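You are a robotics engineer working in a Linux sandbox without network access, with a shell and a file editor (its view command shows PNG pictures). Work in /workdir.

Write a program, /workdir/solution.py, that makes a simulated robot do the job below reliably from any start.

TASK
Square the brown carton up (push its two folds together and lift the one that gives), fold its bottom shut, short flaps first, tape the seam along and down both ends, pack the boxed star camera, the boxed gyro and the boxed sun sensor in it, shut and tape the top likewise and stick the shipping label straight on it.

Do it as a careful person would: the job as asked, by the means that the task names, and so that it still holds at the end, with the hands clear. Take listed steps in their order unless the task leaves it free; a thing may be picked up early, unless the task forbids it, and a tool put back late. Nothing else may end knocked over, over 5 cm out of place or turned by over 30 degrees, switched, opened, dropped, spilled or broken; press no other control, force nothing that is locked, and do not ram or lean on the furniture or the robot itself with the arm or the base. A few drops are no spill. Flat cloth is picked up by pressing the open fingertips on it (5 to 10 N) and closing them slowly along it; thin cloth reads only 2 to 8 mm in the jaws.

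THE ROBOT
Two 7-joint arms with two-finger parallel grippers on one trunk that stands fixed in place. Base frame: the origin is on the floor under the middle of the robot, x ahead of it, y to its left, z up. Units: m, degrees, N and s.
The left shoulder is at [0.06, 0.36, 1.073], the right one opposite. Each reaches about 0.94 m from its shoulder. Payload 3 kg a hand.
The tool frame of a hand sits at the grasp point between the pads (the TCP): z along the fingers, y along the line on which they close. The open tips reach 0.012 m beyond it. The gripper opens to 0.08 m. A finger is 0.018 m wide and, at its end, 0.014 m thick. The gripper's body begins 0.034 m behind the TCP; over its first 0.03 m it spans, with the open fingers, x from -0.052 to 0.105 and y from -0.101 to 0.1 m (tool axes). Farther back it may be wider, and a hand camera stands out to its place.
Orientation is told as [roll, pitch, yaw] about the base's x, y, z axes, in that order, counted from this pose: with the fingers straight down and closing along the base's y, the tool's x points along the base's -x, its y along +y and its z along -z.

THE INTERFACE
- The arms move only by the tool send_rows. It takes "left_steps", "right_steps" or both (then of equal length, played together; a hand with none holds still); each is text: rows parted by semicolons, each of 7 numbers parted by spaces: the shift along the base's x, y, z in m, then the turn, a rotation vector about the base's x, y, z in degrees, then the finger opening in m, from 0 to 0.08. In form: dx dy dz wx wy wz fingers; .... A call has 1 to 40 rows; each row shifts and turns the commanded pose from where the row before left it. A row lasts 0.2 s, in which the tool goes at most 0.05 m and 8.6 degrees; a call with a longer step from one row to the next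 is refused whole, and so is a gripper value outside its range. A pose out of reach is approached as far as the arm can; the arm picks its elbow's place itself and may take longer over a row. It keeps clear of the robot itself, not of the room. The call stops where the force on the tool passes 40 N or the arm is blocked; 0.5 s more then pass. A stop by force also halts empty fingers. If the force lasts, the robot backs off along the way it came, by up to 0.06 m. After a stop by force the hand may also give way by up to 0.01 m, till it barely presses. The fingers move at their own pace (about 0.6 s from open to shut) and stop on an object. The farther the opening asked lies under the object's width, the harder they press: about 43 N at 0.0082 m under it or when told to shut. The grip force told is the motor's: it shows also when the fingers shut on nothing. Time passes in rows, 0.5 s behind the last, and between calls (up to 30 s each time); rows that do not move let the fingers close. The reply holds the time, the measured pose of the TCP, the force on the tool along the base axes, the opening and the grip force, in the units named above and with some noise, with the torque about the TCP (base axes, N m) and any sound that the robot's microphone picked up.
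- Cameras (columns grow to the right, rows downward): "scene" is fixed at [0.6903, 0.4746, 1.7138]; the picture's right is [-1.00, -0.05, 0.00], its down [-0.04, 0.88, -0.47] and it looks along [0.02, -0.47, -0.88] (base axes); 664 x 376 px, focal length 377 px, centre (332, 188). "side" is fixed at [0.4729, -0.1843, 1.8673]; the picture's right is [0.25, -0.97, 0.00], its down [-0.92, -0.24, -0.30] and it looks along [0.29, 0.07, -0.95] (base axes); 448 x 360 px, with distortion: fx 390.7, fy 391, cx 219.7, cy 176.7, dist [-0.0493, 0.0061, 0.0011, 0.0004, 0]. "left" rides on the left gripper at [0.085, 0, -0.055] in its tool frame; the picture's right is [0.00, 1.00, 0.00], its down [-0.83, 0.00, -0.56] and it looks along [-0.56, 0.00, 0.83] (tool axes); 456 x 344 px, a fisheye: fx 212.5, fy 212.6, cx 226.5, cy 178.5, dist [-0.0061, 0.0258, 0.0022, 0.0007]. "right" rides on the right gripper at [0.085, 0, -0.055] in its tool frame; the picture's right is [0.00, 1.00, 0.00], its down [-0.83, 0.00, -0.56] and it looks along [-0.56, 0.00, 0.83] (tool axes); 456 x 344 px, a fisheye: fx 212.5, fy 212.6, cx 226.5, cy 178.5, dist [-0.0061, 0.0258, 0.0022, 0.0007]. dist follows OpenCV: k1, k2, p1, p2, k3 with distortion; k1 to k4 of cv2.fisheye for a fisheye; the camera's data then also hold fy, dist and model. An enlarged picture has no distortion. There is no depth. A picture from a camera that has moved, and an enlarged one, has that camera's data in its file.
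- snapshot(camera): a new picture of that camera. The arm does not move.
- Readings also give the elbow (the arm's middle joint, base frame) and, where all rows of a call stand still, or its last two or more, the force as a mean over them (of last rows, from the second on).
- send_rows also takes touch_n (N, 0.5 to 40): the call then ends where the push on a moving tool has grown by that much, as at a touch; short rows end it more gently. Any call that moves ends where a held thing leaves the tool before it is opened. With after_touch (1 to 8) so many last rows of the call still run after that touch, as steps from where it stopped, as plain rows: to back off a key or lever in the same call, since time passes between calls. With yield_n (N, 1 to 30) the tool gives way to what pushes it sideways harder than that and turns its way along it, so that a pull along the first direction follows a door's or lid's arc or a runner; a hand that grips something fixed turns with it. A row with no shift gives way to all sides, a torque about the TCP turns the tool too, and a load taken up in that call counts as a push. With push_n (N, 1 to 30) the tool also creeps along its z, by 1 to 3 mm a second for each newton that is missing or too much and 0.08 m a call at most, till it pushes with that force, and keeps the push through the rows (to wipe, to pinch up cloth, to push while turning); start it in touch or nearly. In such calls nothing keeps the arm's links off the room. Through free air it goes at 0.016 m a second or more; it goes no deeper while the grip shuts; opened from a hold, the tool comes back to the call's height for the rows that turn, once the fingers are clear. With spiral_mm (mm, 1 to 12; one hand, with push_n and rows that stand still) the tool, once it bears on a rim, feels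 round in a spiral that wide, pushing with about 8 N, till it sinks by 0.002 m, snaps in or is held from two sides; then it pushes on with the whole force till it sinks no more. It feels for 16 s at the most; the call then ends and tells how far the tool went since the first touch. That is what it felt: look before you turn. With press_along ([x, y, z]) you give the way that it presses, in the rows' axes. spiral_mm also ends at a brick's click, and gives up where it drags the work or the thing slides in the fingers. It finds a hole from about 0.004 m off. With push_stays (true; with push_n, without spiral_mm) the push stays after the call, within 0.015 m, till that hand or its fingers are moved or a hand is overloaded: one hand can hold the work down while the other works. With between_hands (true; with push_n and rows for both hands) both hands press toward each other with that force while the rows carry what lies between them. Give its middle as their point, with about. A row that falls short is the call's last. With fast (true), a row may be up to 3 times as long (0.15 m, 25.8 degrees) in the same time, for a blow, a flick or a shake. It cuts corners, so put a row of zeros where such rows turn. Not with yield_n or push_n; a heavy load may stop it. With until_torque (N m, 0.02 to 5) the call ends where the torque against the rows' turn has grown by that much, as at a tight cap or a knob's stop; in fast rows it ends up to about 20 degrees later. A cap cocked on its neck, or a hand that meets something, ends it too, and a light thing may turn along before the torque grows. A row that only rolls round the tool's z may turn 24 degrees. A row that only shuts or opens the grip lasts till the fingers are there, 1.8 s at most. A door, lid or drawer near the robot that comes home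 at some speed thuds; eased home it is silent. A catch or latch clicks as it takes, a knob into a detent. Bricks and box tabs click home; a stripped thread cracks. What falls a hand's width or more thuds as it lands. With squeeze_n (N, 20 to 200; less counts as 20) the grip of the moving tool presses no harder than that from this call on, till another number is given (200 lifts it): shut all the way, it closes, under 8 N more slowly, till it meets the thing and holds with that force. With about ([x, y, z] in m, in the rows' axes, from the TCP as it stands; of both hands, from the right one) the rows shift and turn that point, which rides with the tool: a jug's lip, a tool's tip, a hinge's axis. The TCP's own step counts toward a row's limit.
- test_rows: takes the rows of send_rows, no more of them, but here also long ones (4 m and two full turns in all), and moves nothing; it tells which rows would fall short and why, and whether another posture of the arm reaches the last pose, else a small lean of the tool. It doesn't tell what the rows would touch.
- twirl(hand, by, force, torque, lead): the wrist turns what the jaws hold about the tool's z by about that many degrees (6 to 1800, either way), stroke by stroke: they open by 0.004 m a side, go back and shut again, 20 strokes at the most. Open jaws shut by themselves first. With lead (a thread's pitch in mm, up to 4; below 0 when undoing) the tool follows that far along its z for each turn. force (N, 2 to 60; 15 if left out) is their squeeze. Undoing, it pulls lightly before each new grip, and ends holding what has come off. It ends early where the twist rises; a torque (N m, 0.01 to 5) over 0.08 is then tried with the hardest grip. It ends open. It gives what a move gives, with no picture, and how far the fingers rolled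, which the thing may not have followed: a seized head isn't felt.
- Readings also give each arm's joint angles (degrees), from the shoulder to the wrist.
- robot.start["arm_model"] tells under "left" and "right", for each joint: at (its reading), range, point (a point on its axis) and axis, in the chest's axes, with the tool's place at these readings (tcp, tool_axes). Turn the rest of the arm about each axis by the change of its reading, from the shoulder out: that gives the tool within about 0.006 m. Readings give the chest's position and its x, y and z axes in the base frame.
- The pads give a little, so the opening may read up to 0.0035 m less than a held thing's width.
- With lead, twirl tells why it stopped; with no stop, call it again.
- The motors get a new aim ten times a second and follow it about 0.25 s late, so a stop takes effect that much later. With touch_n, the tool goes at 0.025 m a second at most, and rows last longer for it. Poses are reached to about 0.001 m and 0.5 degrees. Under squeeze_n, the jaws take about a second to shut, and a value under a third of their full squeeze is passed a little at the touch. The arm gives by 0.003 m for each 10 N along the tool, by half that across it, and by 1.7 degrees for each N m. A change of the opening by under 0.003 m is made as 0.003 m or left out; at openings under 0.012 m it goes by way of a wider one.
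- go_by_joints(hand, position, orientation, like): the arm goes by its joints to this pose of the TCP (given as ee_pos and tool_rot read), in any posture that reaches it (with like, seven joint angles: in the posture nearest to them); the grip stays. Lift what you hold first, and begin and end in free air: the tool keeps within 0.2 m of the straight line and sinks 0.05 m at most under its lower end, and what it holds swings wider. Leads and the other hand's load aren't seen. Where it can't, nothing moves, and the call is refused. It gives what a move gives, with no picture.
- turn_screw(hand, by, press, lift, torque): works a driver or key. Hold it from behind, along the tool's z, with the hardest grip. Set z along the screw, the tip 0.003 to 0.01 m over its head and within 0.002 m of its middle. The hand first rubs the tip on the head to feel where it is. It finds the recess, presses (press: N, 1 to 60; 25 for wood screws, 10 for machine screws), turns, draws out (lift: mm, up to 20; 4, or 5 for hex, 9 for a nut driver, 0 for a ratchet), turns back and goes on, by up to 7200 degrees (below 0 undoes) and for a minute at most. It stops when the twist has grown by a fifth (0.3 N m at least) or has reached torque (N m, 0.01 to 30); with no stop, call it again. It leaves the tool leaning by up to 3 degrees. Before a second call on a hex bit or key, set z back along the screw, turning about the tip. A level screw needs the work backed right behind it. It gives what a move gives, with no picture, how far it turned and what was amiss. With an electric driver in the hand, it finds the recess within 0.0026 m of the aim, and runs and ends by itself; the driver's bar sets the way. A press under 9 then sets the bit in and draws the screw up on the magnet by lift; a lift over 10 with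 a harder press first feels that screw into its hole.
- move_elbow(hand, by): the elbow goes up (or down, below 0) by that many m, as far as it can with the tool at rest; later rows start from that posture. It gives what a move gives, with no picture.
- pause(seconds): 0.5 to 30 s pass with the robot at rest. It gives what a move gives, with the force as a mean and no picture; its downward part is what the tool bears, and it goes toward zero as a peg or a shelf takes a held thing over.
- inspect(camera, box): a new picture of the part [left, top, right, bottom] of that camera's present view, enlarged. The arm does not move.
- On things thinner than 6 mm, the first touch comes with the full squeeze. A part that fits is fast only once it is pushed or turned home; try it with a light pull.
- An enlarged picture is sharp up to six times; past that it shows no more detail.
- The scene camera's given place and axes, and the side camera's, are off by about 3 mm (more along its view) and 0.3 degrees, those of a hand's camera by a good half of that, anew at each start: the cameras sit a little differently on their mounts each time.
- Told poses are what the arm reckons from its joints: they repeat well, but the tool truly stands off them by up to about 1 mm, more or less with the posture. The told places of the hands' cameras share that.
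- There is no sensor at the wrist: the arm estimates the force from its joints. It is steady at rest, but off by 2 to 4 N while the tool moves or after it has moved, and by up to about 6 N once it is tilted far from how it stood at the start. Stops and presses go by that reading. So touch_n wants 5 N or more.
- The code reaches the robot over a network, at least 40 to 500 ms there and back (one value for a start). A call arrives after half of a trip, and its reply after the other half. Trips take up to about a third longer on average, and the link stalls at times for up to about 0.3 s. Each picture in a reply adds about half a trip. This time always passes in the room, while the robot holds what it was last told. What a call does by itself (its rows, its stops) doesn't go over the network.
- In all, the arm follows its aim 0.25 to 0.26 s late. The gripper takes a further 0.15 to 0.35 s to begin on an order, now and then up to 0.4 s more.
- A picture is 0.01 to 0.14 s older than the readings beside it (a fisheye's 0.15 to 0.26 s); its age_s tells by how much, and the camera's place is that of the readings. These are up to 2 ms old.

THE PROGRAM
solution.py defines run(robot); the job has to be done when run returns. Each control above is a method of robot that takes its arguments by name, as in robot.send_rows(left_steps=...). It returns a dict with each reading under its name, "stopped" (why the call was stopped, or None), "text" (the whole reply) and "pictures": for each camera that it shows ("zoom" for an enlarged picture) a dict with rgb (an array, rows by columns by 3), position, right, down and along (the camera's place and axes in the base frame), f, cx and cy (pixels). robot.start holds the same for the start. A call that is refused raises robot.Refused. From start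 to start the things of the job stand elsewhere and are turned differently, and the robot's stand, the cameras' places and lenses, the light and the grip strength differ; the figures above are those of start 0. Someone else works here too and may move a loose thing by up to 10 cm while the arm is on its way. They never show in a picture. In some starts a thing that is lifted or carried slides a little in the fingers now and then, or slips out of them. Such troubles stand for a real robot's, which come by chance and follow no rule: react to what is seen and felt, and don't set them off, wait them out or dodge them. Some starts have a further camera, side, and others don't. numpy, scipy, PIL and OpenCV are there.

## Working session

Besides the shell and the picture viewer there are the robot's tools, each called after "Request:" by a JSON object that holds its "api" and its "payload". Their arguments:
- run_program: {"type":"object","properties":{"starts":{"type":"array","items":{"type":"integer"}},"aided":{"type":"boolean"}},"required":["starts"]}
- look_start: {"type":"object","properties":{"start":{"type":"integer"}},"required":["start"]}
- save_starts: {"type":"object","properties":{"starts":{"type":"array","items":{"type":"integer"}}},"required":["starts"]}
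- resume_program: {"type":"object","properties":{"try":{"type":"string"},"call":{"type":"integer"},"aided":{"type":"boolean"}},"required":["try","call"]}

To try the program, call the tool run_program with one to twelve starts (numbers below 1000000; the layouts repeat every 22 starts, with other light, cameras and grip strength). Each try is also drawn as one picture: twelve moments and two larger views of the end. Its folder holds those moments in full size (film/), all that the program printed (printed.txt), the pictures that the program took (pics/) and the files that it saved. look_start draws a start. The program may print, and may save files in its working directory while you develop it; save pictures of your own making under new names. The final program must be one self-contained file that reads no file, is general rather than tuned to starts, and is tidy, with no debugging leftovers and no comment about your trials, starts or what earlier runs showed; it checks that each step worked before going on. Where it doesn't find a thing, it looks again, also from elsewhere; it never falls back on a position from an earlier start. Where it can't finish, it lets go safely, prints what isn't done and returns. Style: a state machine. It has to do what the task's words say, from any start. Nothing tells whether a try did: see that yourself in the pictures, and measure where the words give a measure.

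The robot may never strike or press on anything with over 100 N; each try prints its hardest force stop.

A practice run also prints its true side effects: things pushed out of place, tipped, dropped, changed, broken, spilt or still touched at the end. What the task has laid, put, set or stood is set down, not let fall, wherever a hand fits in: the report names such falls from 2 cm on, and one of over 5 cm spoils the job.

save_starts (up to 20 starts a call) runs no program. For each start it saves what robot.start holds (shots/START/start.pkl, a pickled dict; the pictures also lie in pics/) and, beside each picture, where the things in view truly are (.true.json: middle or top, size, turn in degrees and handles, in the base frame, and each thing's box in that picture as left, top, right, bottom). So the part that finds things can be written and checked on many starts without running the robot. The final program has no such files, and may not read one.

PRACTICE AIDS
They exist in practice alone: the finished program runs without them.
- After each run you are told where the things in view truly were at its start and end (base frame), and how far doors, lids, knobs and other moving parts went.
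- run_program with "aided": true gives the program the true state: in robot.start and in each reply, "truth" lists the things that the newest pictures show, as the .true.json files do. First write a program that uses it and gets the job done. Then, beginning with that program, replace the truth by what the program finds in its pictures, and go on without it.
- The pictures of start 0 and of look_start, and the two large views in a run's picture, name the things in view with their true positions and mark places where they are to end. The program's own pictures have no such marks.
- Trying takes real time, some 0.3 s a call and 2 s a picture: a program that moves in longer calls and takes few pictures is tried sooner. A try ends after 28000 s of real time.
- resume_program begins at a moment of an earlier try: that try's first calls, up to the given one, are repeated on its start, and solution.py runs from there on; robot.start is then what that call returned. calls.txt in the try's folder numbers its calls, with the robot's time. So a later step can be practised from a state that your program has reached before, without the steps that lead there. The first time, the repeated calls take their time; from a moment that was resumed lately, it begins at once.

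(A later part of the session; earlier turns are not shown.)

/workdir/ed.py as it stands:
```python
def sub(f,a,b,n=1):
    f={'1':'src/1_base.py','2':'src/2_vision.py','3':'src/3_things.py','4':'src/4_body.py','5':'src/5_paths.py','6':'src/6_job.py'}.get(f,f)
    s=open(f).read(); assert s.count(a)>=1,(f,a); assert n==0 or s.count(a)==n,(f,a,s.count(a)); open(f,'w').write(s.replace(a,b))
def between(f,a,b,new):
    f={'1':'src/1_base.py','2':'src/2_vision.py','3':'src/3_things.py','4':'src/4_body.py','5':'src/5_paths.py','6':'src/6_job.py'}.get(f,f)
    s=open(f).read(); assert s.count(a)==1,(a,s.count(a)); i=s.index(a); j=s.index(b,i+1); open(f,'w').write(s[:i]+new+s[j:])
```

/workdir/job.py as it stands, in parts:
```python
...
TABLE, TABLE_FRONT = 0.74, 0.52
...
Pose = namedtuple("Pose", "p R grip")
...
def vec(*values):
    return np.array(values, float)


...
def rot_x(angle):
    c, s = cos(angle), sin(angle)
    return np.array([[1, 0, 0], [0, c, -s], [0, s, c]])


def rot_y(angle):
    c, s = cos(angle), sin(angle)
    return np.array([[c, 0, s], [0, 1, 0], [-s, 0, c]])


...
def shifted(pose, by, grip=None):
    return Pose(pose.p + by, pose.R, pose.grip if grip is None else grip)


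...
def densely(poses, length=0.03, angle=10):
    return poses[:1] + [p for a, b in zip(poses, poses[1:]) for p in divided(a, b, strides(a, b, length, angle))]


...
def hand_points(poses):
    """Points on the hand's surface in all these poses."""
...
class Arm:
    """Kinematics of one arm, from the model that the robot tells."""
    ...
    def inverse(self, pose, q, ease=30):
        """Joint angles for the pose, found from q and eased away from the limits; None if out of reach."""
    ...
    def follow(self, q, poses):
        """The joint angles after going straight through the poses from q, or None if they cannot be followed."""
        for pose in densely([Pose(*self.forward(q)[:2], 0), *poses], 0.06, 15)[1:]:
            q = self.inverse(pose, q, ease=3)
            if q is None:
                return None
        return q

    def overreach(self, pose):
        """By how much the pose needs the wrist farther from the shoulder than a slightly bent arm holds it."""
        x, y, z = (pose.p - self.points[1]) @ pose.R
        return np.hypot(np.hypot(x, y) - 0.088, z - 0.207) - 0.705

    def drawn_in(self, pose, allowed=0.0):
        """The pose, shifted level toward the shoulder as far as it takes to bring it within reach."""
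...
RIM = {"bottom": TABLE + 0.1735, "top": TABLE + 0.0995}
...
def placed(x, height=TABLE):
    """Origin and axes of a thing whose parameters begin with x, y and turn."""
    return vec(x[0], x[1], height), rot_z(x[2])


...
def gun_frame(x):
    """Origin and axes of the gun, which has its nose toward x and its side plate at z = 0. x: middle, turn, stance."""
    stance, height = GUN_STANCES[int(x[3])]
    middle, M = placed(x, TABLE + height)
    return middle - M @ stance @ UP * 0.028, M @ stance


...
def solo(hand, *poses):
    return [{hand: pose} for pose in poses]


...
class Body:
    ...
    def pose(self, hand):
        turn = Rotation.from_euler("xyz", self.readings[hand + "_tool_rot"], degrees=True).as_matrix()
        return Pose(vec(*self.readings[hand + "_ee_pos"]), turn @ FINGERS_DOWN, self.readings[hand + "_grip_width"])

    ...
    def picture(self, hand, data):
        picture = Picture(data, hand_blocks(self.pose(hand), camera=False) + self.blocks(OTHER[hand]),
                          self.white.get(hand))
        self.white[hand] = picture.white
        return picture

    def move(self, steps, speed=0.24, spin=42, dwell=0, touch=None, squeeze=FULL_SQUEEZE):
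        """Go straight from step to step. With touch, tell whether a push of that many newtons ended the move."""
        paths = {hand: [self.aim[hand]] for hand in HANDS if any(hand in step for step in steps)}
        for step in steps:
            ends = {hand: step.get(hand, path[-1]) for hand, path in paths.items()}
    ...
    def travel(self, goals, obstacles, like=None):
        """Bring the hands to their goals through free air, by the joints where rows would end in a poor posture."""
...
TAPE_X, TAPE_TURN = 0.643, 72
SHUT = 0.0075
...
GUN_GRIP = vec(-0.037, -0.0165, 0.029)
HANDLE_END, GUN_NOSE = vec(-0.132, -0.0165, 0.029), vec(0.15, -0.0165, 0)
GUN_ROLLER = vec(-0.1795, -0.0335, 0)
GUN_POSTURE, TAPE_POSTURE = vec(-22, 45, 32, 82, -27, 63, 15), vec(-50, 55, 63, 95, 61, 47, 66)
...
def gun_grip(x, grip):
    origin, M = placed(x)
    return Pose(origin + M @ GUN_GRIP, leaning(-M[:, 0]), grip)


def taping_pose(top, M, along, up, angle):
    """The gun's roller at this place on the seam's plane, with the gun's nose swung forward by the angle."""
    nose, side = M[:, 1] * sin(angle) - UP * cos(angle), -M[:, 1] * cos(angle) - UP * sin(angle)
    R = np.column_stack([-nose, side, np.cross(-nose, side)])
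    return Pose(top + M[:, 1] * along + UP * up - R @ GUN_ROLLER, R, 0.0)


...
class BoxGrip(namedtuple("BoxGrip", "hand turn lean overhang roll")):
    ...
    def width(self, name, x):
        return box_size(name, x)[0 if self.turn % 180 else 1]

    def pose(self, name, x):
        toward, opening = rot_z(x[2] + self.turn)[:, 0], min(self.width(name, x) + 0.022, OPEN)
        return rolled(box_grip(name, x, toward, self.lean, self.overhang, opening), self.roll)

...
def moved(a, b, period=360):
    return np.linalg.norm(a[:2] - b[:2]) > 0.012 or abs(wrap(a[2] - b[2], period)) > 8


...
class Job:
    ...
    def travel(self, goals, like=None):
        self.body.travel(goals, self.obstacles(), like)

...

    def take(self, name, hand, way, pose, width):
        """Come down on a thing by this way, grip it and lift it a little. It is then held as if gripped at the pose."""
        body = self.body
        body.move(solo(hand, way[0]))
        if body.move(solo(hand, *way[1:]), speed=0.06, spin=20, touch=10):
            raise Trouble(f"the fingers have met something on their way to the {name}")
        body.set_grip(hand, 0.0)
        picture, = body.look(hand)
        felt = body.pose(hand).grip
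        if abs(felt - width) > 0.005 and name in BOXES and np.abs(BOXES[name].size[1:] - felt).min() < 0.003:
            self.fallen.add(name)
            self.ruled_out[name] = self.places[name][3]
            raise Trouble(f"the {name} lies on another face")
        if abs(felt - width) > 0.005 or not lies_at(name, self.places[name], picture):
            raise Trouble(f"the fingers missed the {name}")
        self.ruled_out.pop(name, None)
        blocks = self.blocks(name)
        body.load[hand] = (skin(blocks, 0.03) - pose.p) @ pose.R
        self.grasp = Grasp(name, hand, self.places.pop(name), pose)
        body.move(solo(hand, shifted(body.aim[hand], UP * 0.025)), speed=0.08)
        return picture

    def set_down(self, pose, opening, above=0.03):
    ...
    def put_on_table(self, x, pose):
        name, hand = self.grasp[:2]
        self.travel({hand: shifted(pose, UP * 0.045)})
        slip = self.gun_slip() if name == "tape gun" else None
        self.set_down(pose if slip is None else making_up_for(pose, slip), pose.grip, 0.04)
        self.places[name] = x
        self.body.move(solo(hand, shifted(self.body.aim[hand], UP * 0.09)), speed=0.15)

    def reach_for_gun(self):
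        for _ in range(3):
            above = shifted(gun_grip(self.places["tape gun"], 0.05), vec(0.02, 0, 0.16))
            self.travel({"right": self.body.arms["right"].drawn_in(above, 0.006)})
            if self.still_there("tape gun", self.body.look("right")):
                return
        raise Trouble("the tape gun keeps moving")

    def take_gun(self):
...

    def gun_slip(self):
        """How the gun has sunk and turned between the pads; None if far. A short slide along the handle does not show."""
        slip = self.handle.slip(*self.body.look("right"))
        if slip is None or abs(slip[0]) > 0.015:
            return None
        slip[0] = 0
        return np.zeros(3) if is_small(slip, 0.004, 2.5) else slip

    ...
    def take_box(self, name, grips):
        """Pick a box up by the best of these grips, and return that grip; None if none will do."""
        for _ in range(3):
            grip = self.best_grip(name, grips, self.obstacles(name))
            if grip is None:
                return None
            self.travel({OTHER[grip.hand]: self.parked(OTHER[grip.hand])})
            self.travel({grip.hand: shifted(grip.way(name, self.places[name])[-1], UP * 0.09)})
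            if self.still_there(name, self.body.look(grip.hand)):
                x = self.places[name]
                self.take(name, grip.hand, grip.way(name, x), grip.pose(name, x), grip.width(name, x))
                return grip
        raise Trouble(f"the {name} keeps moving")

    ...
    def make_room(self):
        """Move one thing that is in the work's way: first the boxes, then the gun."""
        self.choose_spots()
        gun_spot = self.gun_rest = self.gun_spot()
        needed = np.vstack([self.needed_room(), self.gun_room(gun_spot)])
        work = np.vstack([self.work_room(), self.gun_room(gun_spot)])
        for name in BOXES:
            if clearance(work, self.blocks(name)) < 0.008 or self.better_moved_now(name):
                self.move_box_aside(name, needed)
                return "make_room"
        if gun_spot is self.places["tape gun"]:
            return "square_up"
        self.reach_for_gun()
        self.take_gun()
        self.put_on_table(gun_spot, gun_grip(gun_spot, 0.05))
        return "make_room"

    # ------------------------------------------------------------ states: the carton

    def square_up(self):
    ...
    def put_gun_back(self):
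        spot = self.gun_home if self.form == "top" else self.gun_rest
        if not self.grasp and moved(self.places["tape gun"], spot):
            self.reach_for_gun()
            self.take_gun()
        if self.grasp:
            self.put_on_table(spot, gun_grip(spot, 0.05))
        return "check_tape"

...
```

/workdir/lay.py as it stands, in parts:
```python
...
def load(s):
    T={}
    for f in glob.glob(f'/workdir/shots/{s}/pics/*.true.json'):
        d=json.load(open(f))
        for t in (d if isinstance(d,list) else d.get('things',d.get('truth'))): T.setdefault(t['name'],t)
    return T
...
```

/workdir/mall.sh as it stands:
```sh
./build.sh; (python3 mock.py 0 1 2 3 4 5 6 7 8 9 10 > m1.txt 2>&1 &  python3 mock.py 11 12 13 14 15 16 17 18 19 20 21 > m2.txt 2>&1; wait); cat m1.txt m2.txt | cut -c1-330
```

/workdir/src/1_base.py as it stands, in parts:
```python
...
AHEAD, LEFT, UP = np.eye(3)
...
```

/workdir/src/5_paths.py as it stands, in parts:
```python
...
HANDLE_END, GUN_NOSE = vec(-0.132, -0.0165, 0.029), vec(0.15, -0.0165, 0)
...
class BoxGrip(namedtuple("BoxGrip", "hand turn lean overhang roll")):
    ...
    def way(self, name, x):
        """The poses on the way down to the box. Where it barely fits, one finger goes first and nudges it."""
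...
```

Request:
{"api": "run_program", "payload": {"starts": [112,110,115,122], "aided": true}}

```text
start 112: the program ran to its end; ended at 268 s after 129 calls; force stops 0; side effects: pk gun is still touched; picture: runs/073_start112/film.png
truly, at the start (base frame, m): boxed star camera middle [0.775, -0.424, 0.761], turned 36.0 degrees; brown carton inside top [0.643, 0.101, 0.818], turned -78.0 degrees; boxed gyro middle [0.666, 0.379, 0.76], turned -25.0 degrees; boxed sun sensor middle [0.777, 0.29, 0.756], turned 9.0 degrees; shipping label middle [0.899, 0.391, 0.815], turned -64.0 degrees; brown carton back bottom flap middle [0.631, -0.055, 0.751], turned to 0.0 degrees (shut 90.0, open 0.0); brown carton left bottom flap middle [0.596, 0.127, 0.748], turned to 0.0 degrees (shut 90.0, open 0.0); brown carton front bottom flap middle [0.6, 0.092, 0.742], turned to 0.0 degrees (shut 90.0, open 0.0); brown carton left wall middle [0.679, 0.145, 0.748], turned to 2.0 degrees (shut 90.0, open 0.0); brown carton back wall middle [0.718, -0.036, 0.751], turned to 178.0 degrees (shut 90.0, open 0.0)
truly, at the end (base frame, m): brown carton middle [0.616, -0.095, 0.866], turned -20.0 degrees; boxed star camera middle [0.659, -0.473, 0.761], turned 44.0 degrees; brown carton inside top [0.642, -0.023, 0.911], turned -20.0 degrees; boxed gyro middle [0.666, 0.379, 0.76], turned -25.0 degrees; boxed sun sensor middle [0.777, 0.29, 0.756], turned 9.0 degrees; shipping label middle [0.899, 0.391, 0.815], turned -64.0 degrees; brown carton left bottom flap middle [0.575, 0.0, 0.911], turned to 92.7 degrees (shut 90.0, open 0.0); red tape gun middle [0.812, -0.243, 1.04], turned 106.0 degrees; brown carton front bottom flap middle [0.627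, -0.066, 0.94], turned to 53.3 degrees (shut 90.0, open 0.0); brown carton back bottom flap middle [0.664, 0.019, 0.94], turned to 53.3 degrees (shut 90.0, open 0.0); brown carton left wall middle [0.54, 0.014, 0.866], turned to 87.4 degrees (shut 90.0, open 0.0); brown carton back wall middle [0.674, 0.047, 0.866], turned to 92.6 degrees (shut 90.0, open 0.0); brown carton right bottom flap middle [0.715, -0.047, 0.913], turned to 90.3 degrees (shut 90.0, open 0.0); brown carton left top flap middle [0.54, 0.014, 0.782], turned to 0.0 degrees (shut 90.0, open 0.0); brown carton right wall middle [0.751, -0.062, 0.866], turned to 87.4 degrees (shut 90.0, open 0.0); brown carton front top flap middle [0.616, -0.094, 0.778], turned to 1.2 degrees (shut 90.0, open 0.0)
truly, parts that move: brown carton back bottom flap turns from 90 (shut) to 0 (open) degrees: 0 at the start, 0 to 90.3 on the way, 53.3 at the end; brown carton left bottom flap turns from 90 (shut) to 0 (open) degrees: 0 at the start, 0 to 158.3 on the way, 92.7 at the end; brown carton front bottom flap turns from 90 (shut) to 0 (open) degrees: 0 at the start, -2.1 to 90.4 on the way, 53.3 at the end; brown carton left wall turns from 90 (shut) to 0 (open) degrees: 2 at the start, 2 to 133 on the way, 87.4 at the end; brown carton back wall turns from 90 (shut) to 0 (open) degrees: 178 at the start, 47 to 178 on the way, 92.6 at the end; brown carton left top flap turns from 90 (shut) to 0 (open) degrees: 0 at the start, 0 to 0 on the way, 0 at the end; brown carton front top flap turns from 90 (shut) to 0 (open) degrees: 0 at the start, 0 to 1.2 on the way, 1.2 at the end; brown carton back top flap turns from 90 (shut) to 0 (open) degrees: 0 at the start, 0 to 1.1 on the way, 1 at the end
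last state recover t=268
tape: the tape gun has slid in the fingers
tape: the tape gun has slid in the fingers

start 110: the program ran to its end; ended at 808 s after 374 calls; force stops 1, the hardest at 40 N; side effects: none; picture: runs/073_start110/film.png
truly, at the start (base frame, m): brown carton middle [0.746, 0.009, 0.742], turned -93.0 degrees; boxed star camera middle [0.8, -0.554, 0.761], turned -23.0 degrees; brown carton inside top [0.701, 0.011, 0.818], turned -93.0 degrees; boxed gyro middle [0.612, 0.324, 0.76], turned -6.0 degrees; boxed sun sensor middle [0.602, 0.224, 0.756], turned -90.0 degrees; shipping label middle [0.844, 0.329, 0.815], turned -66.0 degrees; brown carton back bottom flap middle [0.65, -0.137, 0.751], turned to 0.0 degrees (shut 90.0, open 0.0); brown carton back wall middle [0.739, -0.141, 0.751], turned to 178.0 degrees (shut 90.0, open 0.0); red tape gun middle [0.76, -0.35, 0.769], turned -7.0 degrees; brown carton left bottom flap middle [0.663, 0.048, 0.748], turned to 0.0 degrees (shut 90.0, open 0.0); label feeder middle [0.868, 0.339, 0.777], turned -66.0 degrees; brown carton front bottom flap middle [0.657, 0.013, 0.742], turned to 0.0 degrees (shut 90.0, open 0.0); brown carton back top flap middle [0.828, -0.145, 0.751], turned to 0.0 degrees (shut 90.0, open 0.0); brown carton left wall middle [0.747, 0.044, 0.748], turned to 2.0 degrees (shut 90.0, open 0.0); brown carton left top flap middle [0.832, 0.04, 0.748], turned to 0.0 degrees (shut 90.0, open 0.0)
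truly, at the end (base frame, m): brown carton middle [0.63, -0.103, 0.792], turned 162.0 degrees; boxed star camera middle [0.657, -0.006, 0.804], turned -108.0 degrees; brown carton inside top [0.654, -0.03, 0.748], turned 162.0 degrees; boxed gyro middle [0.663, 0.006, 0.763], turned 72.0 degrees; boxed sun sensor middle [0.641, -0.058, 0.761], turned 161.0 degrees; shipping label middle [0.632, -0.052, 0.845], turned -108.0 degrees; red tape gun middle [0.761, -0.35, 0.769], turned -7.0 degrees; brown carton front top flap middle [0.642, -0.067, 0.843], turned to 90.2 degrees (shut 90.0, open 0.0)
truly, parts that move: brown carton back bottom flap turns from 90 (shut) to 0 (open) degrees: 0 at the start, 0 to 90.4 on the way, 90 at the end; brown carton back wall turns from 90 (shut) to 0 (open) degrees: 178 at the start, 46.1 to 178 on the way, 92.6 at the end; brown carton left bottom flap turns from 90 (shut) to 0 (open) degrees: 0 at the start, 0 to 153.5 on the way, 89.7 at the end; brown carton front bottom flap turns from 90 (shut) to 0 (open) degrees: 0 at the start, -2.5 to 90.3 on the way, 90 at the end; brown carton back top flap turns from 90 (shut) to 0 (open) degrees: 0 at the start, -63.1 to 90.3 on the way, 90.2 at the end; brown carton left wall turns from 90 (shut) to 0 (open) degrees: 2 at the start, 2 to 133.9 on the way, 87.4 at the end; brown carton left top flap turns from 90 (shut) to 0 (open) degrees: 0 at the start, 0 to 157.1 on the way, 91.9 at the end; brown carton front top flap turns from 90 (shut) to 0 (open) degrees: 0 at the start, -62.4 to 90.2 on the way, 90.2 at the end
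last state finish t=808
LABEL [ 0.6525 -0.0267 71.      5.5312 90.     90.     90.     90.     -0.0319  0.01    0.1875] truth: brown carton inside [0.654, -0.03, 0.748] y162.0 tNone shipping label [0.632, -0.052, 0.845] y-108.0 t0

start 115: the program ran to its end; ended at 983 s after 485 calls; force stops 0; side effects: boxed star camera was let fall 5 cm into its place; picture: runs/073_start115/film.png
truly, at the start (base frame, m): boxed star camera middle [0.713, -0.509, 0.761], turned -102.0 degrees; brown carton inside top [0.676, -0.002, 0.818], turned -106.0 degrees; boxed gyro middle [0.67, 0.225, 0.76], turned 157.0 degrees; boxed sun sensor middle [0.782, 0.215, 0.756], turned -156.0 degrees; shipping label middle [0.711, 0.378, 0.815], turned -78.0 degrees; brown carton right bottom flap middle [0.586, -0.169, 0.744], turned to -0.0 degrees (shut 90.0, open 0.0); label feeder middle [0.736, 0.383, 0.777], turned -78.0 degrees; brown carton back bottom flap middle [0.592, -0.134, 0.751], turned to 0.0 degrees (shut 90.0, open 0.0); brown carton left bottom flap middle [0.647, 0.043, 0.748], turned to 0.0 degrees (shut 90.0, open 0.0); brown carton right wall middle [0.668, -0.192, 0.744], turned to 2.0 degrees (shut 90.0, open 0.0); brown carton back wall middle [0.678, -0.158, 0.751], turned to 178.0 degrees (shut 90.0, open 0.0); brown carton front bottom flap middle [0.633, 0.01, 0.742], turned to 0.0 degrees (shut 90.0, open 0.0); brown carton left wall middle [0.729, 0.02, 0.748], turned to 2.0 degrees (shut 90.0, open 0.0); red tape gun middle [0.719, -0.36, 0.769], turned 6.0 degrees; brown carton back top flap middle [0.763, -0.183, 0.751], turned to 0.0 degrees (shut 90.0, open 0.0); brown carton left top flap middle [0.81, -0.004, 0.748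], turned to 0.0 degrees (shut 90.0, open 0.0)
truly, at the end (base frame, m): brown carton middle [0.536, 0.001, 0.792], turned 88.0 degrees; boxed star camera middle [0.705, -0.388, 0.807], turned -126.0 degrees; brown carton inside top [0.612, -0.002, 0.748], turned 88.0 degrees; boxed gyro middle [0.65, 0.002, 0.763], turned 178.0 degrees; boxed sun sensor middle [0.582, 0.003, 0.761], turned -92.0 degrees; shipping label middle [0.711, 0.378, 0.815], turned -78.0 degrees; red tape gun middle [0.802, -0.375, 0.769], turned -4.0 degrees; brown carton left top flap middle [0.609, -0.11, 0.877], turned to 0.0 degrees (shut 90.0, open 0.0); brown carton left wall middle [0.609, -0.11, 0.792], turned to 87.5 degrees (shut 90.0, open 0.0); brown carton right top flap middle [0.616, 0.113, 0.877], turned to 1.2 degrees (shut 90.0, open 0.0); label feeder middle [0.736, 0.383, 0.777], turned -78.0 degrees; brown carton back top flap middle [0.711, 0.002, 0.875], turned to -34.3 degrees (shut 90.0, open 0.0); brown carton left bottom flap middle [0.609, -0.072, 0.747], turned to 91.9 degrees (shut 90.0, open 0.0)
truly, parts that move: brown carton right bottom flap turns from 90 (shut) to 0 (open) degrees: -0 at the start, -0 to 152.2 on the way, 89.8 at the end; brown carton back bottom flap turns from 90 (shut) to 0 (open) degrees: 0 at the start, 0 to 90.3 on the way, 90 at the end; brown carton left bottom flap turns from 90 (shut) to 0 (open) degrees: 0 at the start, 0 to 162.6 on the way, 91.9 at the end; brown carton right wall turns from 90 (shut) to 0 (open) degrees: 2 at the start, 2 to 133.6 on the way, 87.5 at the end; brown carton back wall turns from 90 (shut) to 0 (open) degrees: 178 at the start, 46.4 to 178 on the way, 92.5 at the end; brown carton front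 bottom flap turns from 90 (shut) to 0 (open) degrees: 0 at the start, -1.1 to 90.3 on the way, 90.1 at the end; brown carton left wall turns from 90 (shut) to 0 (open) degrees: 2 at the start, 2 to 133.6 on the way, 87.5 at the end; brown carton back top flap turns from 90 (shut) to 0 (open) degrees: 0 at the start, -63.5 to 0.9 on the way, -34.3 at the end
last state recover t=983
pack: stopped in row 7 (right hand): the held thing left the tool; the commanded pose is now the measured one
set_right: the fingers have met something on their way to the star camera
set_right: the star camera keeps moving
set_right: the star camera keeps moving
set_right: the star camera keeps moving
set_right: the star camera keeps moving
set_right: the star camera keeps moving
set_right: the star camera keeps moving
set_right: the star camera keeps moving
Not done: star camera, top, label

start 122: the program ran to its end; ended at 867 s after 367 calls; force stops 0; side effects: none; picture: runs/073_start122/film.png
truly, at the start (base frame, m): boxed star camera middle [0.769, -0.459, 0.761], turned -98.0 degrees; brown carton inside top [0.66, 0.093, 0.818], turned -99.0 degrees; boxed gyro middle [0.706, 0.288, 0.76], turned -85.0 degrees; boxed sun sensor middle [0.875, 0.275, 0.756], turned -145.0 degrees; shipping label middle [0.873, 0.45, 0.815], turned -68.0 degrees; brown carton left bottom flap middle [0.626, 0.134, 0.748], turned to 0.0 degrees (shut 90.0, open 0.0); brown carton back wall middle [0.679, -0.062, 0.751], turned to 178.0 degrees (shut 90.0, open 0.0); brown carton back bottom flap middle [0.591, -0.048, 0.751], turned to 0.0 degrees (shut 90.0, open 0.0); brown carton back top flap middle [0.767, -0.077, 0.751], turned to 0.0 degrees (shut 90.0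, open 0.0); red tape gun middle [0.73, -0.256, 0.769], turned 5.0 degrees; brown carton front bottom flap middle [0.616, 0.1, 0.742], turned to 0.0 degrees (shut 90.0, open 0.0); brown carton left wall middle [0.709, 0.12, 0.748], turned to 2.0 degrees (shut 90.0, open 0.0); brown carton left top flap middle [0.793, 0.106, 0.748], turned to 0.0 degrees (shut 90.0, open 0.0); label feeder middle [0.897, 0.46, 0.777], turned -68.0 degrees; brown carton front top flap middle [0.791, 0.071, 0.742], turned to 0.0 degrees (shut 90.0, open 0.0)
truly, at the end (base frame, m): brown carton middle [0.629, -0.101, 0.792], turned 160.0 degrees; boxed star camera middle [0.654, -0.01, 0.804], turned 69.0 degrees; brown carton inside top [0.655, -0.029, 0.748], turned 160.0 degrees; boxed gyro middle [0.662, 0.008, 0.763], turned 70.0 degrees; boxed sun sensor middle [0.641, -0.056, 0.761], turned 160.0 degrees; shipping label middle [0.632, -0.05, 0.845], turned -112.0 degrees; red tape gun middle [0.732, -0.254, 0.769], turned 6.0 degrees; brown carton front top flap middle [0.642, -0.065, 0.843], turned to 90.3 degrees (shut 90.0, open 0.0)
truly, parts that move: brown carton left bottom flap turns from 90 (shut) to 0 (open) degrees: 0 at the start, 0 to 156.9 on the way, 89.7 at the end; brown carton back wall turns from 90 (shut) to 0 (open) degrees: 178 at the start, 46.4 to 178 on the way, 92.5 at the end; brown carton back bottom flap turns from 90 (shut) to 0 (open) degrees: 0 at the start, 0 to 90.4 on the way, 90 at the end; brown carton back top flap turns from 90 (shut) to 0 (open) degrees: 0 at the start, -63.5 to 90.4 on the way, 90.2 at the end; brown carton front bottom flap turns from 90 (shut) to 0 (open) degrees: 0 at the start, -1.8 to 90.4 on the way, 90 at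 the end; brown carton left wall turns from 90 (shut) to 0 (open) degrees: 2 at the start, 2 to 133.7 on the way, 87.5 at the end; brown carton left top flap turns from 90 (shut) to 0 (open) degrees: 0 at the start, 0 to 157.2 on the way, 92.1 at the end; brown carton front top flap turns from 90 (shut) to 0 (open) degrees: 0 at the start, -62.1 to 90.4 on the way, 90.3 at the end
last state finish t=867
LABEL [ 0.6515 -0.0239 69.75    5.5    90.     90.     90.4375 90.0625 -0.0298  0.0119 -1.4062] truth: brown carton inside [0.655, -0.029, 0.748] y160.0 tNone shipping label [0.632, -0.05, 0.845] y-112.0 t0
```

```bash
cd /workdir && awk '/STATE tape/{f=1} f' runs/073_start112/log.txt | grep -v "^ *\[0\.\|truth: \[" | cut -c1-215 | head -42; for r in 073_start110 073_start115 073_start122; do grep -m1 -A1 "take:.*g0.02" runs/$r/log.txt | cut -c1-120| head -1; grep "slip tape" runs/$r/log.txt | cut -c1-120; done
```

```text
STATE tape call 81 t=168 wall=249
  GRIPF 0.1 0.1
 [82 172s] travel:1407 send | R [ 0.783 -0.354 0.929] F[0 0 1] g0.0499/0 q[ 1 39 -1 82 1 59 0]
 [83 172s] reach_for_gun:1530 snap right
    find tape gun: [ 0.7992 -0.3343  0.5625  0.    ] fits [(0.97, 0.83)] truth: red tape gun [0.799, -0.335, 0.769] y0.0 t0
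 [84 174s] tape:1857 go_b | R [ 0.7828 -0.3548 0.9293] F[-2 2 -1] g0.0499/0 q[-24 44 33 81 -26 63 14]
 truth: brown carton [0.619, -0.1, 0.866] y-18.0 t90 red tape gun [0.799, -0.335, 0.769] y0.0 t0 bb=52.1 lb=92.7 rb=90.4 fb=52.2 lw=87.4 rt=-0.0 ft=0.3 roller [-0.2435 -0.4122 0.008 ]
 [85 177s] travel:1407 send | L [ 0.5719 -0.0012 1.0497] F[ 0 1 -1] g0.08/0 q[ 24 5 11 126 -24 23 36]
 [86 178s] tape:1860 send | L [0.572 0.0004 0.9742] F[1 0 1] g0.08/0 q[ 27 12 6 127 -37 14 48]
 truth: brown carton [0.619, -0.1, 0.866] y-18.0 t90 lb=92.7 fb=52.2 bb=52.1 lw=87.4 rb=90.4 red tape gun [0.799, -0.335, 0.769] y0.0 t0 lt=0.0 bt=0.7 roller [-0.2429 -0.4119 0.0083]
 [87 183s] tape:1861 send | L [ 0.5723 -0.0003 0.9344] F[1 0 9] g0.0502/0 q[ 31 17 1 126 -46 10 57]
 truth: brown carton [0.618, -0.098, 0.866] y-19.0 t90 lb=92.7 lw=87.4 fb=89.5 bb=89.7 rb=90.4 lt=0.0 red tape gun [0.799, -0.335, 0.769] y0.0 t0 ft=0.4 bt=0.9 roller [-0.2429 -0.4118 0.0079]
 [88 183s] take_gun:1535 snap right
    find tape gun: [ 0.7988 -0.3342  0.75    0.    ] fits [(0.97, 0.83)] truth: red tape gun [0.799, -0.335, 0.769] y0.0 t0
 [89 184s] take:1489 send | R [ 0.7614 -0.3512 0.8142] F[0 0 1] g0.0499/0 q[-22 50 29 88 -29 49 16]
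 truth: brown carton [0.618, -0.098, 0.866] y-19.0 t90 lb=92.7 lw=87.4 red tape gun [0.799, -0.335, 0.769] y0.0 t0 fb=90.1 bb=90.3 rb=90.4 lt=0.0 ft=0.4 bt=0.9
 [90 187s] take:1490 send | R [ 0.7618 -0.3513 0.7693] F[-2 0 2] g0.0499/0 q[-22 56 28 86 -32 46 17]
 truth: brown carton [0.618, -0.097, 0.866] y-19.0 t90 lb=92.7 red tape gun [0.799, -0.335, 0.769] y0.0 t0 lw=87.4 fb=90.1 bb=90.3 rb=90.4 lt=0.0 ft=0.3 bt=1.0
 [91 189s] take:1492 send | R [ 0.7615 -0.3511 0.7689] F[-2 -1 1] g0.0221/21 q[-22 56 28 86 -32 46 17]
 truth: brown carton [0.618, -0.097, 0.866] y-19.0 t90 lb=92.7 red tape gun [0.799, -0.333, 0.769] y1.0 t0 lw=87.4 fb=90.1 bb=90.3 rb=90.4 lt=0.0 ft=0.3 bt=1.0
 [92 189s] take:1493 snap right
 [93 191s] take:1505 send | R [ 0.7618 -0.3509 0.7945] F[-2 -1 -4] g0.0219/21 q[-22 53 29 87 -31 48 17]
 truth: brown carton [0.618, -0.097, 0.866] y-19.0 t90 lb=92.7 red tape gun [0.799, -0.332, 0.789] y1.0 t8 lw=87.4 fb=90.1 bb=90.3 rb=90.4 lt=0.0 ft=0.3 bt=1.0
 [94 197s] travel:1407 send | R [ 0.8073 -0.2485 1.0792] F[-2 -3 -7] g0.0221/21 q[-48 54 61 90 60 51 72]
 [95 197s] gun_slip:1545 snap right
    slip tape gun None truth: red tape gun [0.82, -0.239, 1.041] y105.0 t108
 [96 201s] tape:1865 send | L [0.5721 0.0001 0.9741] F[ 1 1 -1] g0.0781/0 q[ 27 12 6 127 -37 14 49]
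 truth: brown carton [0.618, -0.098, 0.866] y-19.0 t90 lb=92.7 red tape gun [0.82, -0.239, 1.041] y105.0 t108 fb=53.1 bb=53.3 lw=87.4 rb=90.4 lt=0.0 ft=0.8 roller [-0.1603 -0.1501 -0.0099]
tape: the tape gun has slid in the fingers
STATE recover call 96 t=201 wall=302
  GRIPF 21.3 0.1
 [97 202s] free_hands:2071 paus
 [98 204s] free_hands:2076 send | L [ 0.572 -0.0001 0.974 ] F[ 1 1 -1] g0.0781/0 q[ 27 12 6 127 -38 14 49]
 [99 206s] free_hands:2076 send | L [0.5625 0.0031 1.0159] F[ 2 1 -2] g0.0781/0 q[ 26 6 9 129 -30 18 42] | R [ 0.8079 -0.2485 1.105 ] F[-2 -2 -6] g0.0221/20 q[-48 52 62 90 60 51 74]
 [100 207s] free_hands:2076 send | L [0.5626 0.0033 1.0707] F[ 0 1 -2] g0.0781/0 q[ 25 1 11 127 -22 24 35] | R [ 0.8078 -0.2485 1.1049] F[-2 -2 -6] g0.0221/20 q[-48 52 62 90 60 51 74]
 [101 210s] travel:1407 send | L [0.5497 0.4215 1.0998] F[0 2 0] g0.0781/0 q[ 7 -11 -13 126 -3 64 -5]
 [102 216s] travel:1407 send | R [ 0.7617 -0.3511 0.8144] F[ 1 0 -1] g0.0221/20 q[-23 51 30 88 -30 49 17]
 [103 216s] gun_slip:1545 snap right
    slip tape gun None truth: red tape gun [0.798, -0.333, 0.804] y0.0 t14
 [104 219s] set_down:1511 send | R [ 0.7627 -0.3515 0.8088] F[-1 1 1] g0.0221/21 q[-23 52 29 87 -30 50 16]
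 truth: brown carton [0.618, -0.098, 0.866] y-19.0 t90 rt=-0.0 ft=0.8 rb=90.4 fb=53.1 bb=53.3 bt=1.0 lb=92.7 lt=0.0
 [105 221s] set_down:1512 send | R [ 0.763 -0.3513 0.77 ] F[0 1 1] g0.0221/21 q[-21 56 27 86 -31 47 17]
 [35 60s] take:1492 send | R [ 0.7221 -0.3622 0.7687] F[-1 1 -1] g0.022/22 q[ 1 45 -1 99 2 36 6]
    slip tape gun [0. 0. 0.] truth: red tape gun [0.77, -0.377, 0.814] y0.0 t0
    slip tape gun [0. 0. 0.] truth: red tape gun [0.812, -0.249, 1.039] y158.0 t91
    slip tape gun [0.   0.   7.25] truth: red tape gun [0.769, -0.376, 0.81] y0.0 t5
    slip tape gun [ 0.     -0.0001  4.125 ] truth: red tape gun [0.818, -0.247, 0.965] y145.0 t93
    slip tape gun [ 0.    -0.004  6.625] truth: red tape gun [0.761, -0.349, 0.807] y-7.0 t7
 [35 60s] take:1492 send | R [ 0.6852 -0.3811 0.7695] F[-1 -1 1] g0.0218/34 q[ -2 40 0 108 0 31 -8]
    slip tape gun [0. 0. 0.] truth: red tape gun [0.799, -0.377, 0.814] y0.0 t0
    slip tape gun [0. 0. 0.] truth: red tape gun [0.81, -0.252, 1.041] y160.0 t90
    slip tape gun [0. 0. 0.] truth: red tape gun [0.799, -0.376, 0.813] y0.0 t0
 [35 75s] take:1492 send | R [ 0.6955 -0.2755 0.77 ] F[1 1 1] g0.022/25 q[ 11 42 -3 105 4 33 -1]
    slip tape gun [0. 0. 0.] truth: red tape gun [0.739, -0.352, 0.814] y0.0 t0
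    slip tape gun [ 0.    -0.003  3.   ] truth: red tape gun [0.796, -0.256, 1.041] y156.0 t90
    slip tape gun [ 0.     -0.0007  6.375 ] truth: red tape gun [0.739, -0.352, 0.813] y0.0 t1
    slip tape gun [0. 0. 0.] truth: red tape gun [0.804, -0.254, 0.966] y158.0 t90
    slip tape gun [ 0.     -0.0001  3.75  ] truth: red tape gun [0.731, -0.253, 0.81] y6.0 t4
```

```bash
cd /workdir && awk '/^pack: stopped/{f=1} f' runs/073_start115/log.txt | grep -E "find(_fallen)? star|^set_right|take:" | cut -c1-250 | head -16; grep -B14 "^pack: stopped" runs/073_start115/log.txt | grep -E "^ \[[0-9]+ |star" | cut -c1-170; echo; grep -B8 -A3 "passed its limit" runs/073_start110/log.txt | cut -c1-260
```

```text
    find_fallen star camera: [ 0.691  -0.4065 56.25    2.      0.74  ] fits [(0.92, 0.49, [0.691, -0.406, 56.25, 2.0, 0.74]), (0.92, 0.49, [0.691, -0.406, 60.0, 2.0, 0.74]), (0.89, 0.5, [0.715, -0.419, 60.938, 0.0, 0.74]), (0.89, 0.49, [0.715, -0.418
    find_fallen star camera: [ 0.7098 -0.3827 39.375   2.      0.74  ] fits [(0.78, 0.42, [0.71, -0.383, 39.375, 2.0, 0.74]), (0.77, 0.42, [0.709, -0.384, 40.312, 2.0, 0.74]), (0.77, 0.41, [0.709, -0.384, 37.969, 2.0, 0.74]), (0.77, 0.38, [0.749, -0.
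    find star camera: [ 0.7165 -0.3827 -4.2188  2.      0.74  ] fits [(0.87, 0.54)] truth: star camera [0.701, -0.392, 0.807] y-121.0 t0
 [255 517s] take:1489 send | R [ 0.7257 -0.3941 0.8733] F[2 0 1] g0.074/0 q[ -14 52 8 68 16 87 -142]
 [256 520s] take:1490 send | R [ 0.7256 -0.3948 0.8353] F[ 2 -1 1] g0.074/0 q[ -14 56 8 68 16 84 -143]
set_right: the fingers have met something on their way to the star camera
    find_fallen star camera: [ 0.6934 -0.4018 55.0781  2.      0.74  ] fits [(0.96, 0.56, [0.693, -0.402, 55.078, 2.0, 0.74]), (0.91, 0.53, [0.719, -0.415, 54.375, 0.0, 0.74]), (0.87, 0.52, [0.716, -0.41, 56.25, 1.0, 0.74])] truth: star camera [0.705
    find_fallen star camera: [ 0.7128 -0.382  32.1094  2.      0.74  ] fits [(0.75, 0.39, [0.713, -0.382, 32.109, 2.0, 0.74]), (0.74, 0.39, [0.712, -0.383, 33.75, 2.0, 0.74]), (0.73, 0.31, [0.758, -0.354, 5.391, 1.0, 0.74]), (0.66, 0.33, [0.734, -0.3
    find star camera: None fits [(0.67, 0.36, [0.72, -0.382, 52.969, 2.0, 0.74])] truth: star camera [0.705, -0.388, 0.807] y-126.0 t0
    find_fallen star camera: [ 0.6928 -0.4016 56.0156  2.      0.74  ] fits [(0.96, 0.56, [0.693, -0.402, 56.016, 2.0, 0.74]), (0.91, 0.52, [0.719, -0.415, 54.375, 0.0, 0.74]), (0.87, 0.52, [0.717, -0.41, 58.125, 1.0, 0.74])] truth: star camera [0.70
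    find star camera: [ 0.7209 -0.3804 55.3125  2.      0.74  ] fits [(0.9, 0.51)] truth: star camera [0.705, -0.388, 0.807] y-126.0 t0
    find star camera: [ 0.6879 -0.3968 53.6719  2.      0.74  ] fits [(0.95, 0.51)] truth: star camera [0.705, -0.388, 0.807] y-126.0 t0
set_right: the star camera keeps moving
    find_fallen star camera: [ 0.6928 -0.4021 54.375   2.      0.74  ] fits [(0.96, 0.57, [0.693, -0.402, 54.375, 2.0, 0.74]), (0.91, 0.53, [0.718, -0.415, 55.312, 0.0, 0.74]), (0.87, 0.53, [0.716, -0.41, 56.25, 1.0, 0.74])] truth: star camera [0.705
    find_fallen star camera: [ 0.7128 -0.3816 33.75    2.      0.74  ] fits [(0.63, 0.53, [0.72, -0.388, 54.375, 1.0, 0.74]), (0.75, 0.39, [0.713, -0.382, 33.75, 2.0, 0.74]), (0.75, 0.39, [0.712, -0.381, 32.812, 2.0, 0.74]), (0.72, 0.31, [0.759, -0.3
    find star camera: None fits [(0.65, 0.35, [0.723, -0.382, 71.25, 2.0, 0.74])] truth: star camera [0.705, -0.388, 0.807] y-126.0 t0
 [224 464s] travel:1407 send | R [ 0.7132 -0.516 0.8662] F[ 2 0 -2] g0.074/0 q[ 0 36 -13 99 -5 46 -86]
 [225 464s] take_box:1590 snap right
    find star camera: [ 0.7141 -0.5073 78.0469  0.      0.74  ] fits [(0.98, 0.91)] truth: star camera [0.713, -0.509, 0.761] y-102.0 t0
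 [226 466s] take:1489 send | R [ 0.7136 -0.5155 0.8221] F[ 1 0 -1] g0.074/0 q[ 0 41 -13 98 -6 42 -84]
 truth: brown carton [0.536, 0.001, 0.792] y88.0 t90 star camera [0.713, -0.509, 0.761] y-102.0 t0 rt=1.2 lw=87.5 lt=0.0
 [227 469s] take:1490 send | R [ 0.7128 -0.5156 0.7768] F[ 1 -1 -2] g0.074/0 q[ 1 47 -14 97 -4 38 -84]
 truth: brown carton [0.536, 0.001, 0.792] y88.0 t90 star camera [0.713, -0.509, 0.761] y-102.0 t0 rt=1.2 lw=87.5 lt=0.0
 [228 471s] take:1492 send | R [ 0.7128 -0.5156 0.7767] F[ 1 -1 -2] g0.0519/34 q[ 1 47 -14 97 -4 38 -84]
 truth: brown carton [0.536, 0.001, 0.792] y88.0 t90 star camera [0.714, -0.51, 0.761] y-102.0 t0 rt=1.2 lw=87.5 lt=0.0
 [229 471s] take:1493 snap right
 [230 473s] take:1505 send | R [ 0.7129 -0.5157 0.8014] F[ 1 -1 -3] g0.0519/34 q[ 1 44 -14 98 -5 40 -84]
 truth: brown carton [0.536, 0.001, 0.792] y88.0 t90 star camera [0.715, -0.51, 0.785] y-102.0 t0 rt=1.2 lw=87.5 lt=0.0
 [231 475s] travel:1407 send | R [ 0.6827 -0.3335 0.868 ] F[ 1 0 -1] g0.0/26 q[ 19 33 -16 103 0 53 -45]

 truth: brown carton [0.662, 0.019, 0.742] y-90.0 t0 lw=2.0 rb=-0.0 lb=0.0 rt=-0.0 lt=0.0 bb=0.0 bt=0.0 fb=0.1 ft=0.0
 [50 87s] square_up:1732 send | L [0.6623 0.1405 0.7535] F[ 3 19 0] g0.0398/0 q[ -5 48 24 106 -18 29 -63] | R [ 0.6612 -0.2476 0.7574] F[ 1 -18 3] g0.04/0 q[ 2 42 10 108 -30 36 -55]
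 truth: brown carton [0.663, 0.02, 0.742] y-90.0 t0 lw=2.0 rb=-0.0 rt=-0.0 lb=0.0 lt=0.0 bb=0.0 bt=0.0 fb=0.1 ft=0.0
 [51 96s] square_up:1735 send | L [0.6601 0.134 0.8997] F[ 2 0 -2] g0.0398/0 q[-37 43 55 114 -1 32 -81] | R [ 0.6597 -0.072 0.9118] F[0 0 0] g0.04/0 q[ 12 34 18 95 -20 58 -51]
 truth: brown carton [0.661, 0.038, 0.821] y-90.0 t42 lw=125.4 lb=0.0 lt=0.0 rb=-0.0 rt=-0.0 bb=0.0 bt=0.0 fb=0.1 ft=0.2
 [52 98s] square_up:1735 send | L [0.6606 0.127 0.9214] F[-1 2 -1] g0.0398/0 q[-38 42 58 114 1 34 -81] | R [ 0.6602 -0.0547 0.9118] F[0 0 3] g0.04/0 q[ 10 34 20 96 -17 54 -52]
 truth: brown carton [0.661, 0.046, 0.829] y-90.0 t53 lw=133.9 lb=0.0 lt=0.0 rb=-0.0 rt=-0.0 bb=0.0 bt=0.0 fb=0.1 ft=0.2
 [53 100s] square_up:1736 send | L [0.661 0.1405 0.887 ] F[ 0 2 -1] g0.0398/0 q[-37 45 55 114 -1 32 -83] | R [ 0.6599 -0.0747 0.9095] F[1 0 2] g0.04/0 q[ 12 34 18 96 -21 58 -50]
 TEXT stopped in row 4 (left hand): the force on the tool passed its limit at 40 N (the readings are from after the stop); the commanded pose is now the measured one
 truth: brown carton [0.661, 0.042, 0.812] y-90.0 t40 lw=120.3 lb=0.0 lt=0.0 rb=-0.0 rt=-0.0 bb=0.0 bt=0.0 fb=0.1 ft=0.2
 [54 107s] square_up:1736 send | L [0.6604 0.1617 0.7715] F[ 1 -2 -1] g0.0398/0 q[-28 53 42 111 -7 24 -83] | R [ 0.6609 -0.1471 0.9081] F[0 2 1] g0.04/0 q[ 13 31 13 99 -28 62 -50]
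 truth: brown carton [0.662, 0.022, 0.742] y-90.0 t0 lw=78.8 lb=0.0 lt=0.0 rb=-0.0 rt=-0.0 bb=0.0 bt=0.0 fb=0.1 ft=0.2
```

```bash
cd /workdir && cat > t76.py <<'E'
import pickle,sys
from job import *
np.set_printoptions(precision=3,suppress=True,linewidth=200)
st=pickle.load(open('shots/0/start.pkl','rb')); arm=Arm(st,'right'); print(arm.range.T)
def tipped(x,pitch,roll):
    origin, M = gun_frame(x); corner, grip = origin + M @ vec(0.148,-0.056,0), gun_grip(x, 0.0)
    turn = M @ rot_y(pitch) @ rot_x(roll) @ M.T
    return Pose(corner + turn @ (grip.p - corner), turn @ grip.R, 0.0)
for x in (vec(0.8,-0.335,0,0),vec(0.87,-0.46,-10,0),vec(0.71,-0.35,8,0),vec(0.84,-0.34,-12,0)):
  q0=arm.inverse(gun_grip(x,0),GUN_POSTURE,ease=0)
  for pitch,roll in ((15,40),(22,36),(28,30),(40,10)):
    P=[tipped(x,pitch*s,roll*s) for s in np.linspace(0,1,5)]; Q=[arm.drawn_in(p,arm.overreach(P[0])) for p in P]
    q=arm.follow(q0,Q); top,M=placed(vec(TAPE_X,-0.03,72),RIM['top']+SHUT); goal=taping_pose(top-M[:,0]*0.16,M,-0.15,-0.01,12)
    rest=densely([Q[-1],goal],1,10)
    print(x[:3],pitch,roll,'drag %.3f'%np.linalg.norm(P[-1].p-Q[-1].p),'low %.3f'%(min(hand_points([p])[:,2][(hand_points([p])-p.p)@p.R[:,2]<-0.03].min() for p in Q[1:])-TABLE),'cos',np.array([-p.R[2,2] for p in rest[:4]]),None if q is None else q.round())
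E
python3 t76.py
```

```text
[[-164.  -99. -164.    6. -164.  -33. -209.]
 [ 164.   99.  164.  174.  164.  179.  119.]]
[ 0.8   -0.335  0.   ] 15 40 drag 0.000 low 0.049 cos [0.74  0.669 0.592 0.511] [-24.  67.  25.  55.  15.  81.  -9.]
[ 0.8   -0.335  0.   ] 22 36 drag 0.032 low 0.068 cos [0.75  0.676 0.596 0.514] [-22.  64.  22.  55.  13.  88.  -4.]
[ 0.8   -0.335  0.   ] 28 30 drag 0.064 low 0.074 cos [0.765 0.69  0.609 0.525] [-19.  62.  19.  55.  11.  94.   0.]
[ 0.8   -0.335  0.   ] 40 10 drag 0.136 low 0.087 cos [0.754 0.697 0.632 0.561] [-10.  58.  13.  55.  -0. 107.   5.]
[  0.87  -0.46 -10.  ] 15 40 drag 0.064 low 0.049 cos [0.74  0.676 0.605 0.53 ] [-30.  69.  22.  50.  17.  83.  -8.]
[  0.87  -0.46 -10.  ] 22 36 drag 0.104 low 0.068 cos [0.75  0.674 0.592 0.506] [-29.  64.  20.  55.  16.  87.  -4.]
[  0.87  -0.46 -10.  ] 28 30 drag 0.136 low 0.074 cos [0.765 0.686 0.602 0.513] [-27.  62.  17.  55.  13.  94.   1.]
[  0.87  -0.46 -10.  ] 40 10 drag 0.208 low 0.087 cos [0.754 0.691 0.621 0.545] [-17.  59.  11.  53.   2. 107.   5.]
[ 0.71 -0.35  8.  ] 15 40 drag 0.000 low 0.049 cos [0.74  0.67  0.595 0.517] [-31.  52.  25.  82.  14.  76. -20.]
[ 0.71 -0.35  8.  ] 22 36 drag 0.000 low 0.068 cos [0.75  0.672 0.588 0.501] [-25.  55.  22.  71.  11.  86. -12.]
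[ 0.71 -0.35  8.  ] 28 30 drag 0.000 low 0.074 cos [0.765 0.693 0.617 0.537] [-19.  60.  19.  58.   7.  96.  -7.]
[ 0.71 -0.35  8.  ] 40 10 drag 0.048 low 0.087 cos [0.754 0.697 0.631 0.558] [ -8.  60.  12.  52.  -5. 110.  -2.]
[  0.84  -0.34 -12.  ] 15 40 drag 0.000 low 0.049 cos [0.74  0.677 0.608 0.534] [-24.  68.  26.  54.  17.  74.  -0.]
[  0.84  -0.34 -12.  ] 22 36 drag 0.032 low 0.068 cos [0.75  0.675 0.594 0.509] [-22.  67.  23.  52.  16.  82.   5.]
[  0.84  -0.34 -12.  ] 28 30 drag 0.072 low 0.074 cos [0.765 0.687 0.604 0.516] [-21.  63.  21.  55.  14.  88.   9.]
[  0.84  -0.34 -12.  ] 40 10 drag 0.160 low 0.087 cos [0.754 0.691 0.621 0.546] [-13.  59.  14.  55.   5. 105.  14.]
```

```bash
cd /workdir && python3 - <<'E'
from ed import *
sub('5','''HANDLE_END, GUN_NOSE = vec(-0.132, -0.0165, 0.029), vec(0.15, -0.0165, 0)
''','''HANDLE_END, GUN_NOSE, GUN_CORNER = vec(-0.132, -0.0165, 0.029), vec(0.15, -0.0165, 0), vec(0.148, -0.056, 0)
''')
sub('5','''def taping_pose(''','''def tipping_up(x):
    """The poses that tip the gun toward hanging while the table bears its nose: lifted level, it may swing in the jaws."""
    (origin, M), grip = gun_frame(x), gun_grip(x, 0.0)
    corner = origin + M @ GUN_CORNER
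    turns = [M @ rot_y(22 * share) @ rot_x(38 * share) @ M.T for share in (0.25, 0.5, 0.75, 1)]
    return [Pose(corner + turn @ (grip.p - corner), turn @ grip.R, 0.0) for turn in turns]


def taping_pose(''')
sub('6','''    def take(self, name, hand, way, pose, width):
        """Come down on a thing by this way, grip it and lift it a little. It is then held as if gripped at the pose."""
''','''    def take(self, name, hand, way, pose, width):
        """Come down on a thing by this way and grip it. It is then held as if gripped at the pose."""
''')
sub('6','''        body.move(solo(hand, shifted(body.aim[hand], UP * 0.025)), speed=0.08)
        return picture
''','''        return picture

    def lift(self):
        hand = self.grasp.hand
        self.body.move(solo(hand, shifted(self.body.aim[hand], UP * 0.025)), speed=0.08)
''')
sub('6','''                self.take(name, grip.hand, grip.way(name, x), grip.pose(name, x), grip.width(name, x))
''','''                self.take(name, grip.hand, grip.way(name, x), grip.pose(name, x), grip.width(name, x))
                self.lift()
''')
sub('6','''        self.reach_for_gun()
        self.take_gun()
        self.put_on_table(gun_spot, gun_grip(gun_spot, 0.05))
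''','''        self.move_gun(gun_spot)
''')
sub('6','''        if not self.grasp and moved(self.places["tape gun"], spot):
            self.reach_for_gun()
            self.take_gun()
        if self.grasp:
            self.put_on_table(spot, gun_grip(spot, 0.05))
''','''        if self.grasp or moved(self.places["tape gun"], spot):
            self.move_gun(spot)
''')
sub('6','''    def gun_slip(self):''','''    def move_gun(self, spot):
        if not self.grasp:
            self.reach_for_gun()
            self.take_gun()
            self.lift()
        self.put_on_table(spot, gun_grip(spot, 0.05))

    def gun_slip(self):''')
sub('6','''        self.take_gun()
        self.travel({"right": pose})
''','''        self.take_gun()
        arm = self.body.arms["right"]
        tipping_poses = [arm.drawn_in(at, arm.overreach(self.grasp.pose)) for at in tipping_up(self.grasp.place)]
        self.body.move(solo("right", *tipping_poses), speed=0.1, spin=25)
        self.travel({"right": pose})
''')
E
cat > cfg.py <<'E'
RESUME=['073_start112/state_81.pkl']
WATCH=('square_up','tip_over','fold_','spread','drag','tape','label','pack','push_gyro','set_down','take','_gun','tumble','draw')
def hook(job):
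    return job.state=='tip_over' or job.visits.get(('tape','bottom',6),0)>=3
E
bash mall.sh | grep -v "joints?" | cut -c1-60 | awk '{printf "%s %s %s t%s; ",$1,$2,$3,$9}'; grep -c "joints?" m1.txt m2.txt; grep -h "joints?" m1.txt | head -5 | cut -c1-200
```

```text
0 last finish t730; 1 last finish t688; 2 last finish t694; 3 last finish t701; 4 last finish t704; 5 last finish t713; 6 last finish t720; 7 last finish t701; 8 last finish t699; 9 last finish t745; 10 last finish t696; 11 last finish t729; 12 last finish t702; 13 last finish t713; 14 last finish t717; 15 last finish t702; 16 last finish t715; 17 last finish t730; 18 last finish t700; 19 last finish t742; 20 last finish t733; 21 last finish t718; m1.txt:0
m2.txt:2
```

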